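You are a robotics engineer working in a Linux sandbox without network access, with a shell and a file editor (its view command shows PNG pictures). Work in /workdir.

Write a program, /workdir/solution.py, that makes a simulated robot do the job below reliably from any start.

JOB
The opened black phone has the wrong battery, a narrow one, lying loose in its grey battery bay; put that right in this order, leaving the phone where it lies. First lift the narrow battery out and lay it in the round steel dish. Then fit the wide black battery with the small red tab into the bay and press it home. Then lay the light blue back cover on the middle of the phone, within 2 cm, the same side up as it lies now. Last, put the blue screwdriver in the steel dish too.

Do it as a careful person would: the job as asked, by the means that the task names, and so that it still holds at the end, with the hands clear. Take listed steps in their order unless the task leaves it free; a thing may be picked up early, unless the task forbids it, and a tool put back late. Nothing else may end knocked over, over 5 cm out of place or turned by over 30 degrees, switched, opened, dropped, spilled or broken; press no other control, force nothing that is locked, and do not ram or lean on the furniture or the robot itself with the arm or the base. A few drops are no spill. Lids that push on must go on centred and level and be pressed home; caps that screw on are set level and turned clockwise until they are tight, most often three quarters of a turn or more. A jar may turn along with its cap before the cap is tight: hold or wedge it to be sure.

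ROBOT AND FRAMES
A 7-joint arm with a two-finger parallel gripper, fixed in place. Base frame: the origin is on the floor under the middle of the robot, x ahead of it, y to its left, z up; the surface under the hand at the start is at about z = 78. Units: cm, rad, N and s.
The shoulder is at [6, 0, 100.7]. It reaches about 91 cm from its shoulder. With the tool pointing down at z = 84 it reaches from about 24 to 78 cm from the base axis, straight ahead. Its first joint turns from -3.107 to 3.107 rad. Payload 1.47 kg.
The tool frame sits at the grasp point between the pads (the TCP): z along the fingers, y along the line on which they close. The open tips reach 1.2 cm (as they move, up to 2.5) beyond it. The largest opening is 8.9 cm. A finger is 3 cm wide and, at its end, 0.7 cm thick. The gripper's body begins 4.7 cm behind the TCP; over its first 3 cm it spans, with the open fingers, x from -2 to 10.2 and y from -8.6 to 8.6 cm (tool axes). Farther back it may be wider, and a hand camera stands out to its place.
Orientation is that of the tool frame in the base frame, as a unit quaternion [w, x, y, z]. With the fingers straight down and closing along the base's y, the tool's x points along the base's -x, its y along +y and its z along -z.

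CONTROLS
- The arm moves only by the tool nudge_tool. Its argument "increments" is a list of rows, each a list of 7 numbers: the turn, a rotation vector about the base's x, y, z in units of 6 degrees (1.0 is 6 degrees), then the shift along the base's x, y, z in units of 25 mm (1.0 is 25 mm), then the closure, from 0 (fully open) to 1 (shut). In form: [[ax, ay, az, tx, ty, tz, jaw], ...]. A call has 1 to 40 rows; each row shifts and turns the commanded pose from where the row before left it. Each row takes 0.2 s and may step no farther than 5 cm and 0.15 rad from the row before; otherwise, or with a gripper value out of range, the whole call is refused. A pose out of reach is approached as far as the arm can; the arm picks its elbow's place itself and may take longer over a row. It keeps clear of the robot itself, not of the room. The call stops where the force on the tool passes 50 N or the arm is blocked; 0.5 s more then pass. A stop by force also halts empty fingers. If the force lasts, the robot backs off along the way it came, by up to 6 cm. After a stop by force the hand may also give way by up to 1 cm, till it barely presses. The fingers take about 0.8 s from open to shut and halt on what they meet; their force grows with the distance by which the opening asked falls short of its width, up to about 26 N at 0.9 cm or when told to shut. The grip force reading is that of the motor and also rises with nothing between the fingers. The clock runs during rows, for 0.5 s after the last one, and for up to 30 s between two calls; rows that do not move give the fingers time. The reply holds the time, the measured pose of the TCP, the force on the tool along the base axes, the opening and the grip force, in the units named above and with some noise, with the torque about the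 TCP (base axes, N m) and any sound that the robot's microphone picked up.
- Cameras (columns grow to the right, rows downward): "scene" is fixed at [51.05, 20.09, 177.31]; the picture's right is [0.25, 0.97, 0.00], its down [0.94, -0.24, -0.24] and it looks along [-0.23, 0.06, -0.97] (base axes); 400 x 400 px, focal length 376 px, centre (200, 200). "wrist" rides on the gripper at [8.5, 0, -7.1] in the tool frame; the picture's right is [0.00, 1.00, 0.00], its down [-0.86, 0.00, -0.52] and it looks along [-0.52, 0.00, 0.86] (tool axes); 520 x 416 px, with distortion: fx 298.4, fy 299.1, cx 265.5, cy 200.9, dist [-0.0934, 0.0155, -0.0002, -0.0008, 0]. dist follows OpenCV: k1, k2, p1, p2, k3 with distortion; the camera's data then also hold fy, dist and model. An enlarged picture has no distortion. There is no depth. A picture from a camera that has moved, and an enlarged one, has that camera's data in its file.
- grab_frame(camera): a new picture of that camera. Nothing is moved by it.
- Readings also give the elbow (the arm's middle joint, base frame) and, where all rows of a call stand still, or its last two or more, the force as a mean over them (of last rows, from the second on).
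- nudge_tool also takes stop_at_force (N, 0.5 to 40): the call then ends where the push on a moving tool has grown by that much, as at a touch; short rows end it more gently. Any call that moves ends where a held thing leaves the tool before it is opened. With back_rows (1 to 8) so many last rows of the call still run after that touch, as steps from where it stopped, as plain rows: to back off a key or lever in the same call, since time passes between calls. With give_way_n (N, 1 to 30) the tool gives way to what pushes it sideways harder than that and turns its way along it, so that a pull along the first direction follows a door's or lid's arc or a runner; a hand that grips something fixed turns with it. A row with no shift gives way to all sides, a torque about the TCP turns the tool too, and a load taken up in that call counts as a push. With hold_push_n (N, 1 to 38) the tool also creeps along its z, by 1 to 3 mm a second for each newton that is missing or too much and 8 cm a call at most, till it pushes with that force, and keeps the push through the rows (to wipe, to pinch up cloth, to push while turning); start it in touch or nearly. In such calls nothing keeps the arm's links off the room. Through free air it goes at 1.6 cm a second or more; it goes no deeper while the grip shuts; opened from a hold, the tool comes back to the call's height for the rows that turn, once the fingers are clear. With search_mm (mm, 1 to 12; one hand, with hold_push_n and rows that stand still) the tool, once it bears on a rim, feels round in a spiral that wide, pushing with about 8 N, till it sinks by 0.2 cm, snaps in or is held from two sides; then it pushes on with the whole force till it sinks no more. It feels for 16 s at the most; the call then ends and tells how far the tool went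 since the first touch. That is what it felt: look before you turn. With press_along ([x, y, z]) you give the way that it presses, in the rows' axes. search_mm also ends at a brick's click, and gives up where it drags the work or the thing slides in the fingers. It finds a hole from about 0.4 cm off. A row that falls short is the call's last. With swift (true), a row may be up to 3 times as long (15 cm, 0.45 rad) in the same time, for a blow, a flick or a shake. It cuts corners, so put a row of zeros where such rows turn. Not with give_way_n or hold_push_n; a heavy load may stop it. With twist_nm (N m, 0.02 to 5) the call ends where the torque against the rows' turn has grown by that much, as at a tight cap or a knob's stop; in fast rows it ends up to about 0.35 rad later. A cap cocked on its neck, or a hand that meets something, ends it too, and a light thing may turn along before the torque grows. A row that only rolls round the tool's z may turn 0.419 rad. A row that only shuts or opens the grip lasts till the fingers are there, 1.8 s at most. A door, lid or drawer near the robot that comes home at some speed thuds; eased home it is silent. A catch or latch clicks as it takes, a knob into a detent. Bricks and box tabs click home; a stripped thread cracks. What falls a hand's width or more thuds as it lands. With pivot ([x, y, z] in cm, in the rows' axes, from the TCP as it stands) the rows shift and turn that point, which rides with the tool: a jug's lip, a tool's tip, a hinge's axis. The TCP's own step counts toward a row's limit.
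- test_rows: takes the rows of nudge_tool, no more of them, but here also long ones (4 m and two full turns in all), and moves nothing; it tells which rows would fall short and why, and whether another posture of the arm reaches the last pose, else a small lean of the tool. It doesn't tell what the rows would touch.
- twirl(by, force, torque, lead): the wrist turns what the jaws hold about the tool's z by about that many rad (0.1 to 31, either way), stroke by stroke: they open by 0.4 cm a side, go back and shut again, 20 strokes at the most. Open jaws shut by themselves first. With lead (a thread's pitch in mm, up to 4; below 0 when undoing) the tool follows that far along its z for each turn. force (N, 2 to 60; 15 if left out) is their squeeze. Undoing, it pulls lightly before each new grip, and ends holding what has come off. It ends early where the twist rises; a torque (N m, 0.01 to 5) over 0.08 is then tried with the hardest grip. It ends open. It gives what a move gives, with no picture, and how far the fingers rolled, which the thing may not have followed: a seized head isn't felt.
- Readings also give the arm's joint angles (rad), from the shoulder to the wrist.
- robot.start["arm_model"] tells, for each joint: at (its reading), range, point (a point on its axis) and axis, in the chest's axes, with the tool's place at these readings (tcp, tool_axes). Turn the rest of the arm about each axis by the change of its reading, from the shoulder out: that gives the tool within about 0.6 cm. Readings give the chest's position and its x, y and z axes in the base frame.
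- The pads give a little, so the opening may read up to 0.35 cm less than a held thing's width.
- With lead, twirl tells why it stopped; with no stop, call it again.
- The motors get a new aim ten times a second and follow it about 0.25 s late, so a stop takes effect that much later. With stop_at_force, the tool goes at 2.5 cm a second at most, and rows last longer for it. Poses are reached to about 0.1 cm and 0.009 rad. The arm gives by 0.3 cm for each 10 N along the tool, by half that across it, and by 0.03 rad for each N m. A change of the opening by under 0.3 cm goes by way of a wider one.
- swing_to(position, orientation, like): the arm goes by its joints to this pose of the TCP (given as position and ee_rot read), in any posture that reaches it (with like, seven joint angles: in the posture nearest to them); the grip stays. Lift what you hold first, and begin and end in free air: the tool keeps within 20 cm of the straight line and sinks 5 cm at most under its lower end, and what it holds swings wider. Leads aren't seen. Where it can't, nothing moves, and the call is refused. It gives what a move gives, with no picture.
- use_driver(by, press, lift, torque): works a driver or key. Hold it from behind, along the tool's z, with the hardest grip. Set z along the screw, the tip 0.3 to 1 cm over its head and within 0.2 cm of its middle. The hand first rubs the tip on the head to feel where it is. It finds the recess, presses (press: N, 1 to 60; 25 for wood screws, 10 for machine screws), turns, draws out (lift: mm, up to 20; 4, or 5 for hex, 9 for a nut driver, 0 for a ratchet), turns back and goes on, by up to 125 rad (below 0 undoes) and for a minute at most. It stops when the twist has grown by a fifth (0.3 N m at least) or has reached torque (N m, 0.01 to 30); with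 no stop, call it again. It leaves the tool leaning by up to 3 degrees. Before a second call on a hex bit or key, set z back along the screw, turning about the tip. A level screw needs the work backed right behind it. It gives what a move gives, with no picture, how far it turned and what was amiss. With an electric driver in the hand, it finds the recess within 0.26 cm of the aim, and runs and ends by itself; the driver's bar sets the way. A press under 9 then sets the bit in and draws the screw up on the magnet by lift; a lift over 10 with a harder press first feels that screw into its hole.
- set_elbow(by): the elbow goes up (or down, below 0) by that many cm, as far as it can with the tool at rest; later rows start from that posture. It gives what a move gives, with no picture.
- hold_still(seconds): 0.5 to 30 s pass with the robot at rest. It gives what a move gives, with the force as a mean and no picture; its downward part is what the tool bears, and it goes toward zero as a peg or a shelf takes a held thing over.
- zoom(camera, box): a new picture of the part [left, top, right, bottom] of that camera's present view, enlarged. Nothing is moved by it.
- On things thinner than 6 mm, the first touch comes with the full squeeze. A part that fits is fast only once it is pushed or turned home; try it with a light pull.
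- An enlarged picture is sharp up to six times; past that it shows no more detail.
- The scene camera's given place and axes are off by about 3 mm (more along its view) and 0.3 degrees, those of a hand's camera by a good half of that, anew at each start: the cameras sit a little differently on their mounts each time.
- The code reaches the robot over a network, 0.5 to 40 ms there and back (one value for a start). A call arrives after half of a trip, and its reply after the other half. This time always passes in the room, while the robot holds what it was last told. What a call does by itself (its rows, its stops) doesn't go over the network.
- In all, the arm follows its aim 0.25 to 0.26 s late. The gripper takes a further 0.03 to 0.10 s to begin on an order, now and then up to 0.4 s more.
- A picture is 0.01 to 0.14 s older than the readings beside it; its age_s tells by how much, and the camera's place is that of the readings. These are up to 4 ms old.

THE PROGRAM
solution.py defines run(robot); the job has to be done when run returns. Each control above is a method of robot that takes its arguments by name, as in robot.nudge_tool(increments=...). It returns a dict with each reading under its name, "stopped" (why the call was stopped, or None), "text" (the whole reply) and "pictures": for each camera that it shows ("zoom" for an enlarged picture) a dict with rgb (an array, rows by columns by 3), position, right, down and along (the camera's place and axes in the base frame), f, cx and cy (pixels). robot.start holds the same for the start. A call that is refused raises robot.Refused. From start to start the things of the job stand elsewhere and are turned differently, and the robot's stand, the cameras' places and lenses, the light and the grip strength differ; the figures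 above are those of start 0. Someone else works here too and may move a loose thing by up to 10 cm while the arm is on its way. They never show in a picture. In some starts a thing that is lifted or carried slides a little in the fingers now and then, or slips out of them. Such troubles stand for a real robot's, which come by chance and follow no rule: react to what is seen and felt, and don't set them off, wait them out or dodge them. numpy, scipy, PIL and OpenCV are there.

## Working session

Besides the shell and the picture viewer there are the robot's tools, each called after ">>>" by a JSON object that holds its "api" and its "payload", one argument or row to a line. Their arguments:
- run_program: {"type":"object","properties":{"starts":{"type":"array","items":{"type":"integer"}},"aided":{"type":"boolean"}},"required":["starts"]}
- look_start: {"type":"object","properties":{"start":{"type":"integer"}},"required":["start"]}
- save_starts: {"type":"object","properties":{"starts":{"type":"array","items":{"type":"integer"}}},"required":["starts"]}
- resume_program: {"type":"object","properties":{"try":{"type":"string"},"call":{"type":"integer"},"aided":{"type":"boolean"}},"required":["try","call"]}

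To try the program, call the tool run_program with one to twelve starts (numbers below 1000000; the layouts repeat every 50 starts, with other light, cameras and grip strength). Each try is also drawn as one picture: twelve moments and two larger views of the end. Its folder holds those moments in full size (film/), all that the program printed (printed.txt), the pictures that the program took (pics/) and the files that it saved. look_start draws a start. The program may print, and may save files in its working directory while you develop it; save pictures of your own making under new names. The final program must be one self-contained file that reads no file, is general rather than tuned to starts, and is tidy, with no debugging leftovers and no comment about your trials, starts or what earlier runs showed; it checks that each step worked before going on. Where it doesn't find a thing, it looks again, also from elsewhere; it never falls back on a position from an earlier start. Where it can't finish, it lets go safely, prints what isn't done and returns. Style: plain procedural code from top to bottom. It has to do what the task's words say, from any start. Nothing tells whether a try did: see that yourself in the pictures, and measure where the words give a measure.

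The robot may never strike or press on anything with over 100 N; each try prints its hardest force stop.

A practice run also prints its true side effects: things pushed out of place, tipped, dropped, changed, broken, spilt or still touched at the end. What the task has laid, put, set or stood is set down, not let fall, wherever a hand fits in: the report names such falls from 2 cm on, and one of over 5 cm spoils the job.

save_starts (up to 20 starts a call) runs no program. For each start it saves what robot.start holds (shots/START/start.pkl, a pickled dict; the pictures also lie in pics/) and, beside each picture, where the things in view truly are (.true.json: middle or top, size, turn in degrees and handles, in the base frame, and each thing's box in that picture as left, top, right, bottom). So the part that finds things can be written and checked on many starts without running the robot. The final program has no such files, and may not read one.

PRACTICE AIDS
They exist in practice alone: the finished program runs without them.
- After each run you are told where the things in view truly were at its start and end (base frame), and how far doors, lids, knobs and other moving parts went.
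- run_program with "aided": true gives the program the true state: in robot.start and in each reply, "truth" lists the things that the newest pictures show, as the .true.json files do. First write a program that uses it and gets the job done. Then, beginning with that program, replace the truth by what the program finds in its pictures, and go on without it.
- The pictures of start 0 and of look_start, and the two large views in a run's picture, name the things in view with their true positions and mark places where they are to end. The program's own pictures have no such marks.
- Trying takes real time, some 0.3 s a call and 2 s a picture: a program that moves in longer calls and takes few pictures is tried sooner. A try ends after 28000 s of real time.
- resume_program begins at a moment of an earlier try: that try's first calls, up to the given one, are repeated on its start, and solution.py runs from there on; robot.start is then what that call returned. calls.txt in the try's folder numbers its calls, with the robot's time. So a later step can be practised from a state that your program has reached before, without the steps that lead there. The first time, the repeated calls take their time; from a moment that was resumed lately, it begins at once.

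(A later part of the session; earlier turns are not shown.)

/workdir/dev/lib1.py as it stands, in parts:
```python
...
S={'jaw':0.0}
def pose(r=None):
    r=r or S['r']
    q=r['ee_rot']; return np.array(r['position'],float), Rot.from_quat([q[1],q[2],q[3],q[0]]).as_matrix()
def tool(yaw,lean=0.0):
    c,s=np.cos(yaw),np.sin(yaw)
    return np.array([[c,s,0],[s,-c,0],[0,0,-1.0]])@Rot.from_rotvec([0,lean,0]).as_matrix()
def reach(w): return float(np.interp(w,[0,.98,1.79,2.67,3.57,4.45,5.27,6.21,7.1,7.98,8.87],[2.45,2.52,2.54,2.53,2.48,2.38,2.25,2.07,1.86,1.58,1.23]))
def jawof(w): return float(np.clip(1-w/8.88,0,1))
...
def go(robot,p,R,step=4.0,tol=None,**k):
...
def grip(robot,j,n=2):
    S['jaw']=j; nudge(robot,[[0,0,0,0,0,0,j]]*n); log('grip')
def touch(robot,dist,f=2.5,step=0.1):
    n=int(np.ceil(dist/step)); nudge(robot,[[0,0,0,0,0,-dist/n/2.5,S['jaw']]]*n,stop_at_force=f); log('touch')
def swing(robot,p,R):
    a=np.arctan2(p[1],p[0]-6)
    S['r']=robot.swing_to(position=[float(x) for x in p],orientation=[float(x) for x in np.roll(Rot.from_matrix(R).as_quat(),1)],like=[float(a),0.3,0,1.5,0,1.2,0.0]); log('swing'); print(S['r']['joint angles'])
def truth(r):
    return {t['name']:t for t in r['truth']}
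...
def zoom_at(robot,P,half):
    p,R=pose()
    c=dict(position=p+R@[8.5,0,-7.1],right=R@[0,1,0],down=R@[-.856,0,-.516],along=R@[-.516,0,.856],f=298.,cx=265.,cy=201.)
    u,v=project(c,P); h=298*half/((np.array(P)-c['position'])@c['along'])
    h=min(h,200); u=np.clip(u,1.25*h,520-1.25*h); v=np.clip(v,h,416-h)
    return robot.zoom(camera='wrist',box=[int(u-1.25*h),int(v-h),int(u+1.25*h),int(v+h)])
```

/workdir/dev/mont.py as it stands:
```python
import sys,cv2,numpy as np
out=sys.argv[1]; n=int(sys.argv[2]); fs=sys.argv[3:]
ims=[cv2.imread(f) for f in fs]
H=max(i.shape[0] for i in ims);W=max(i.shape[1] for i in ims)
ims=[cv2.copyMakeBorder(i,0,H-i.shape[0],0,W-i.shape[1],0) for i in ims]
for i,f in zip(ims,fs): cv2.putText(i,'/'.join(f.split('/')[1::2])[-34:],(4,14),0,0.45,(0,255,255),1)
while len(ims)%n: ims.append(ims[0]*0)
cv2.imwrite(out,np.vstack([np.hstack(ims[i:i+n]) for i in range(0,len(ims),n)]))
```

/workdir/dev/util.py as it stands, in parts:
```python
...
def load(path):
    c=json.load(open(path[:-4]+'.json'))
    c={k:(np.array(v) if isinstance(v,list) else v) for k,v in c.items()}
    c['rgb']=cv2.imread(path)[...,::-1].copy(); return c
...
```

View /workdir/dev/v.png

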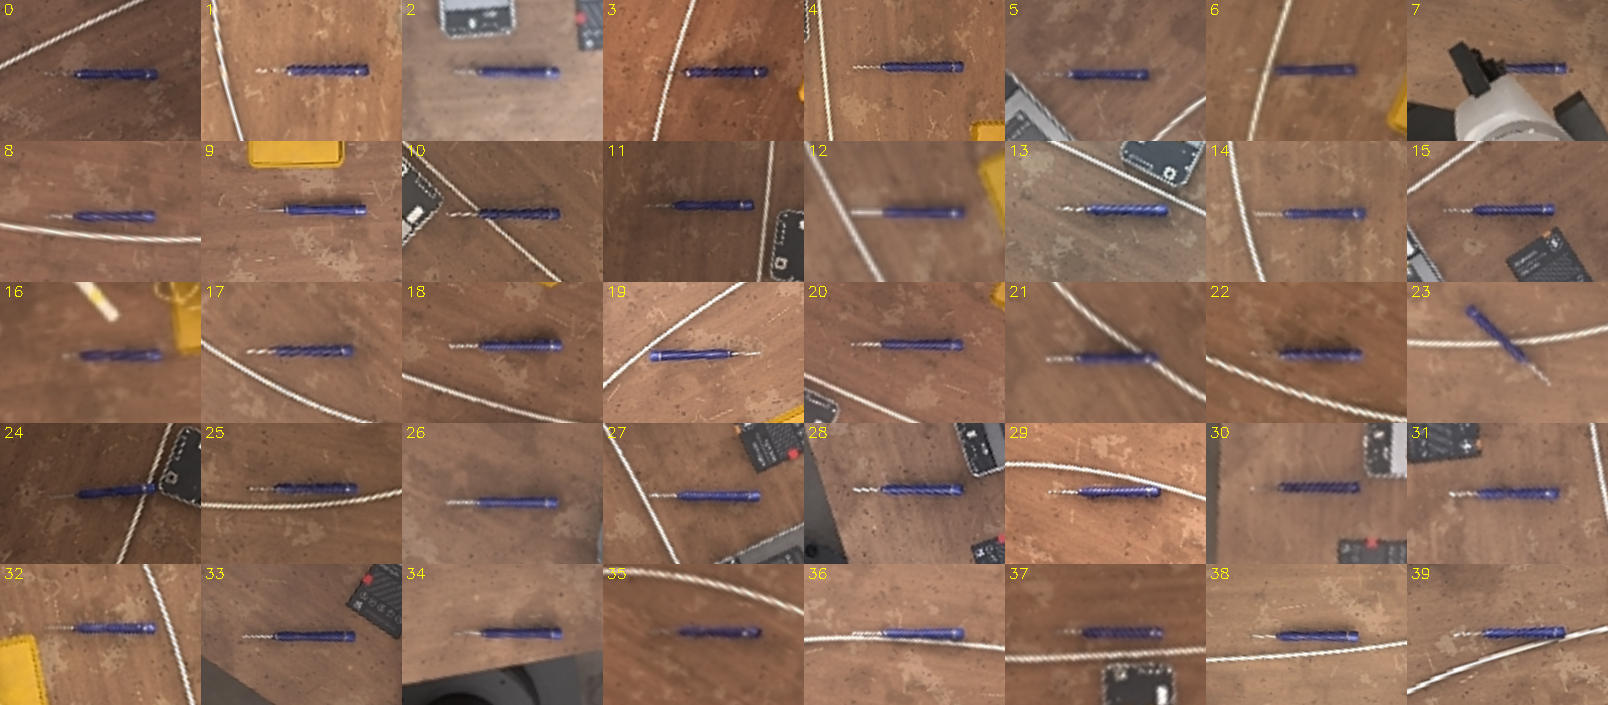

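```bash
cd /workdir/dev; python3 - <<'E'
import json
for s in (0,3,6,8,10,19,21,23,24,25,29,36,37,38,39):
    T={}
    for c in('scene','wrist'):
        for t in json.load(open(f'../shots/{s}/pics/000_{c}.true.json'))['things']: T[t['name']]=t
    t=T['blue screwdriver']; print(s,t['centre'],t['yaw'],t['tilt'],t['foot_top_z'],t['size'],T['charging cable']['centre'],T['charging cable'].get('top_z'))
E
cd /workdir; cat dev/lib1.py > solution.py; cat >> solution.py <<'E'
def run(robot):
    S['r']=robot.start
    T=truth(robot.start); t=T['blue screwdriver']
    c=np.array(t['centre']); rad=np.arctan2(c[1],c[0]-6); yaw=np.radians(t['yaw']+90)
    ax=np.array([np.cos(yaw),np.sin(yaw),0]); yaw=rad+(yaw-rad+np.pi/2)%np.pi-np.pi/2
    def at(c,z): return np.array([c[0],c[1],z])
    def tr(*names):
        t=truth(S['r'])
        for n in names: print('   T',t.get(n))
    def look():
        R=tool(rad,0.54); go(robot,at(c,78+20)-R@[8.5,0,-7.1],R); z=zoom_at(robot,c,7); S['r']['truth']=z['truth']; tr('blue screwdriver','charging cable')
    swing(robot,at(c*0.8,95),tool(rad,0.3)); look()
    g=c+1.5*ax; R=tool(yaw)
    grip(robot,jawof(2.2))
    go(robot,at(g,83),R,tol=0.1); touch(robot,3); print('tip z',pose()[0][2]-reach(2.2)); zoom_at(robot,g,6)
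    grip(robot,1,3); zoom_at(robot,g,6)
    go(robot,pose()[0]+[0,0,3],R); z=robot.grab_frame(camera='wrist'); S['r']['truth']=z['truth']; tr('blue screwdriver','charging cable')
E
```

```text
0 [43.0, 51.6, 78.5] 22.0 1 [77.8, 79.1] [1.1, 11.2, 1.1] [40.9, 56.1, 78.2] 78.7
3 [66.6, -7.7, 78.5] -67.0 1 [77.9, 79.1] [1.1, 11.2, 1.1] [68.6, 10.6, 78.2] 78.7Traceback (most recent call last):
  File "<stdin>", line 6, in <module>
KeyError: 'charging cable'
```

>>> {"api": "run_program", "payload": {
  "starts": [36,23],
  "aided": true
}}

```text
start 36: the program ran to its end; ended at 17 s after 11 calls; force stops 0; side effects: screwdriver is still touched; charge cable is still touched; picture: runs/008_start36/film.png
truly, at the start (base frame, cm): thin old battery middle [41.0, 48.1, 78.5], turned -45.0 degrees; steel parts dish middle [59.7, 9.9, 80.1], turned -36.0 degrees; opened phone middle [41.0, 48.1, 78.4], turned -45.0 degrees; phone back cover middle [18.6, 54.9, 78.3], turned -45.0 degrees; blue screwdriver middle [63.6, 38.5, 78.5], turned 55.0 degrees; phone battery middle [45.9, 34.7, 78.2], turned -45.0 degrees
truly, at the end (base frame, cm): thin old battery middle [41.0, 48.1, 78.5], turned -45.0 degrees; steel parts dish middle [59.7, 9.9, 80.1], turned -36.0 degrees; opened phone middle [41.0, 48.1, 78.4], turned -45.0 degrees; phone back cover middle [18.6, 54.9, 78.3], turned -45.0 degrees; blue screwdriver middle [63.5, 38.5, 81.6], turned 55.0 degrees; phone battery middle [45.9, 34.7, 78.2], turned -45.0 degrees; charging cable middle [55.2, 56.1, 78.7]; rubber band middle [71.8, 58.3, 80.4], turned -17.0 degrees; yellow parts tray middle [74.1, 56.7, 79.0], turned -48.0 degrees; short old battery middle [75.3, 56.6, 79.5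], turned -43.0 degrees; board cover middle [44.6, 51.7, 78.6], turned -45.0 degrees; rubber band middle [71.4, 59.6, 80.2], turned -45.0 degrees; spares case middle [79.2, 55.3, 80.5], turned -62.0 degrees; speaker frame middle [74.4, 60.2, 80.5], turned -17.0 degrees; big old battery middle [77.9, 60.7, 80.1], turned -48.0 degrees; white backing plate middle [78.5, 61.8, 81.1], turned 3.0 degrees
swing 2.8 [50.89, 30.78, 95.01]  [1.3, -0.3, -0.5] 8.9 0.1 []
[0.614, 0.07, -0.012, 2.112, -0.007, 0.654, 0.021]
go [60.57 36.48 87.54] 4.1 [60.65, 36.53, 87.68]  [0.6, -0.2, -0.2] 8.9 0.0 []
   T {'name': 'blue screwdriver', 'centre': [63.6, 38.5, 78.5], 'size': [1.1, 11.2, 1.1], 'yaw': 55.0, 'tilt': 1, 'foot_top_z': [77.8, 79.1]}
   T {'name': 'charging cable', 'centre': [55.1, 56.1, 78.2], 'corners': [[48.4, 97.9, 78.7], [32.1, 75.4, 78.2], [85.3, 27.9, 78.2], [94.8, 31.2, 78.4]], 'top_z': 78.7}
grip 5.9 [60.61, 36.49, 87.61]  [0.9, 0.6, 0.5] 2.14 0.0 []
go [62.37 39.36 83.  ] 8.4 [62.32, 39.36, 83.02]  [0.2, -0.1, 1.1] 2.14 0.0 []
touch 14.4 [62.34, 39.37, 80.52] stopped in row 27: the force on the tool [0.7, 0.4, -0.8] 2.14 0.0 []
tip z 77.98465909090909
grip 16.0 [62.35, 39.39, 80.56]  [0.9, 1.9, 1.2] 1.02 28.5 []
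go [62.35 39.39 83.56] 16.9 [62.29, 39.34, 83.57]  [0.9, -0.1, 0.8] 1.02 28.5 []
   T {'name': 'blue screwdriver', 'centre': [63.5, 38.5, 81.6], 'size': [1.1, 11.2, 1.1], 'yaw': 55.0, 'tilt': 2, 'foot_top_z': [81.0, 82.2]}
   T {'name': 'charging cable', 'centre': [55.2, 56.1, 78.7], 'corners': [[48.4, 97.9, 78.7], [32.3, 75.1, 78.2], [86.0, 28.3, 78.2], [94.8, 31.2, 78.4]], 'top_z': 81.3}

start 23: the program ran to its end; ended at 16 s after 11 calls; force stops 0; side effects: none; picture: runs/008_start23/film.png
truly, at the start (base frame, cm): thin old battery middle [30.4, 51.6, 78.5], turned -45.0 degrees; steel parts dish middle [61.4, 10.2, 80.1], turned 33.0 degrees; opened phone middle [30.4, 51.6, 78.4], turned -45.0 degrees; phone back cover middle [6.9, 74.8, 78.3], turned -45.0 degrees; blue screwdriver middle [60.2, 37.2, 78.9], turned -126.0 degrees; phone battery middle [35.3, 38.2, 78.2], turned -45.0 degrees; board cover middle [34.0, 55.2, 78.6], turned -45.0 degrees; charging cable middle [44.5, 59.6, 78.2]
truly, at the end (base frame, cm): thin old battery middle [30.4, 51.6, 78.5], turned -45.0 degrees; steel parts dish middle [61.4, 10.2, 80.1], turned 33.0 degrees; opened phone middle [30.4, 51.6, 78.4], turned -45.0 degrees; phone back cover middle [6.9, 74.8, 78.3], turned -45.0 degrees; blue screwdriver middle [60.0, 36.9, 78.5], turned 68.0 degrees; tape scrap middle [70.2, 53.6, 78.1], turned -130.0 degrees; spares case middle [68.6, 58.8, 80.5], turned -62.0 degrees; empty pouch middle [73.6, 56.8, 79.5], turned -32.0 degrees; short old battery middle [64.7, 60.2, 79.5], turned -43.0 degrees; yellow parts tray middle [63.5, 60.2, 79.0], turned -48.0 degrees; usb plug middle [85.6, 36.2, 79.1], turned -45.0 degrees; flex cable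 middle [72.9, 58.2, 80.1], turned -20.0 degrees; rubber band middle [61.2, 61.9, 80.4], turned -17.0 degrees; shield can middle [71.7, 60.5, 80.6], turned -42.0 degrees; phone battery middle [35.3, 38.2, 78.2], turned -45.0 degrees; dry wipe sachet middle [73.1, 60.1, 79.4], turned 16.0 degrees
swing 3.1 [48.14, 29.73, 95.0]  [-0.4, 0.1, 0.5] 8.91 0.0 []
[0.675, -0.017, -0.058, 2.213, -0.014, 0.648, 0.026]
go [57.2  35.14 87.54] 4.5 [57.27, 35.09, 87.47]  [0.3, -0.4, -0.2] 8.91 0.0 []
   T {'name': 'blue screwdriver', 'centre': [60.2, 37.2, 78.9], 'size': [1.1, 11.2, 1.1], 'yaw': -126.0, 'tilt': 93, 'foot_top_z': [78.0, 79.8]}
   T {'name': 'charging cable', 'centre': [44.5, 59.6, 78.2], 'corners': [[37.8, 101.4, 78.7], [21.5, 78.9, 78.2], [74.7, 31.5, 78.2], [84.2, 34.7, 78.4]], 'top_z': 78.7}
grip 6.1 [57.22, 35.09, 87.48]  [0.1, 0.4, 0.0] 2.16 0.0 []
go [61.41 36.32 83.  ] 8.9 [61.35, 36.36, 83.06]  [0.5, 0.0, 0.0] 2.16 0.0 []
touch 13.4 [61.43, 36.33, 81.37] stopped in row 20: the force on the tool [-0.4, -0.5, 0.9] 2.19 0.8 []
tip z 78.8346590909091
grip 14.9 [61.34, 36.36, 81.42]  [0.8, 0.4, 1.5] 0.0 23.5 []
go [61.34 36.36 84.42] 16.4 [61.33, 36.24, 84.21]  [-0.2, -0.6, 0.6] 0.0 23.0 []
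   T {'name': 'blue screwdriver', 'centre': [60.0, 36.9, 78.5], 'size': [1.1, 11.2, 1.1], 'yaw': 68.0, 'tilt': 1, 'foot_top_z': [77.8, 79.1]}
   T None
```

```bash
cd /workdir; python3 dev/mont.py dev/v.png 4 $(ls runs/008_start36/pics/*.png runs/008_start23/pics/*.png | grep -v 000_); cd dev;  python3 - <<'E'
import json
for s in range(40):
    T={}
    for c in('scene','wrist'):
        for t in json.load(open(f'../shots/{s}/pics/000_{c}.true.json'))['things']: T[t['name']]=t
    t=T['blue screwdriver']
    if t['tilt']>2 or t['centre'][2]>78.55: print(s,t['centre'],t['yaw'],t['tilt'],t['foot_top_z'],t['size'])
E
```

```text
10 [47.3, 42.2, 78.6] -91.0 1 [78.0, 79.3] [1.1, 11.2, 1.1]
13 [43.9, 55.6, 78.5] 72.0 45 [77.6, 79.3] [1.1, 11.2, 1.1]
19 [62.3, 39.1, 78.5] 16.0 135 [77.6, 79.3] [1.1, 11.2, 1.1]
21 [66.1, 29.9, 78.5] -78.0 23 [77.5, 79.6] [1.1, 11.2, 1.1]
23 [60.2, 37.2, 78.9] -126.0 93 [78.0, 79.8] [1.1, 11.2, 1.1]
24 [35.2, 57.5, 78.5] 156.0 47 [77.3, 79.7] [1.1, 11.2, 1.1]
29 [65.1, 42.5, 78.5] 69.0 4 [77.8, 79.2] [1.1, 11.2, 1.1]
39 [59.0, 35.0, 78.5] 38.0 45 [77.6, 79.3] [1.1, 11.2, 1.1]
```

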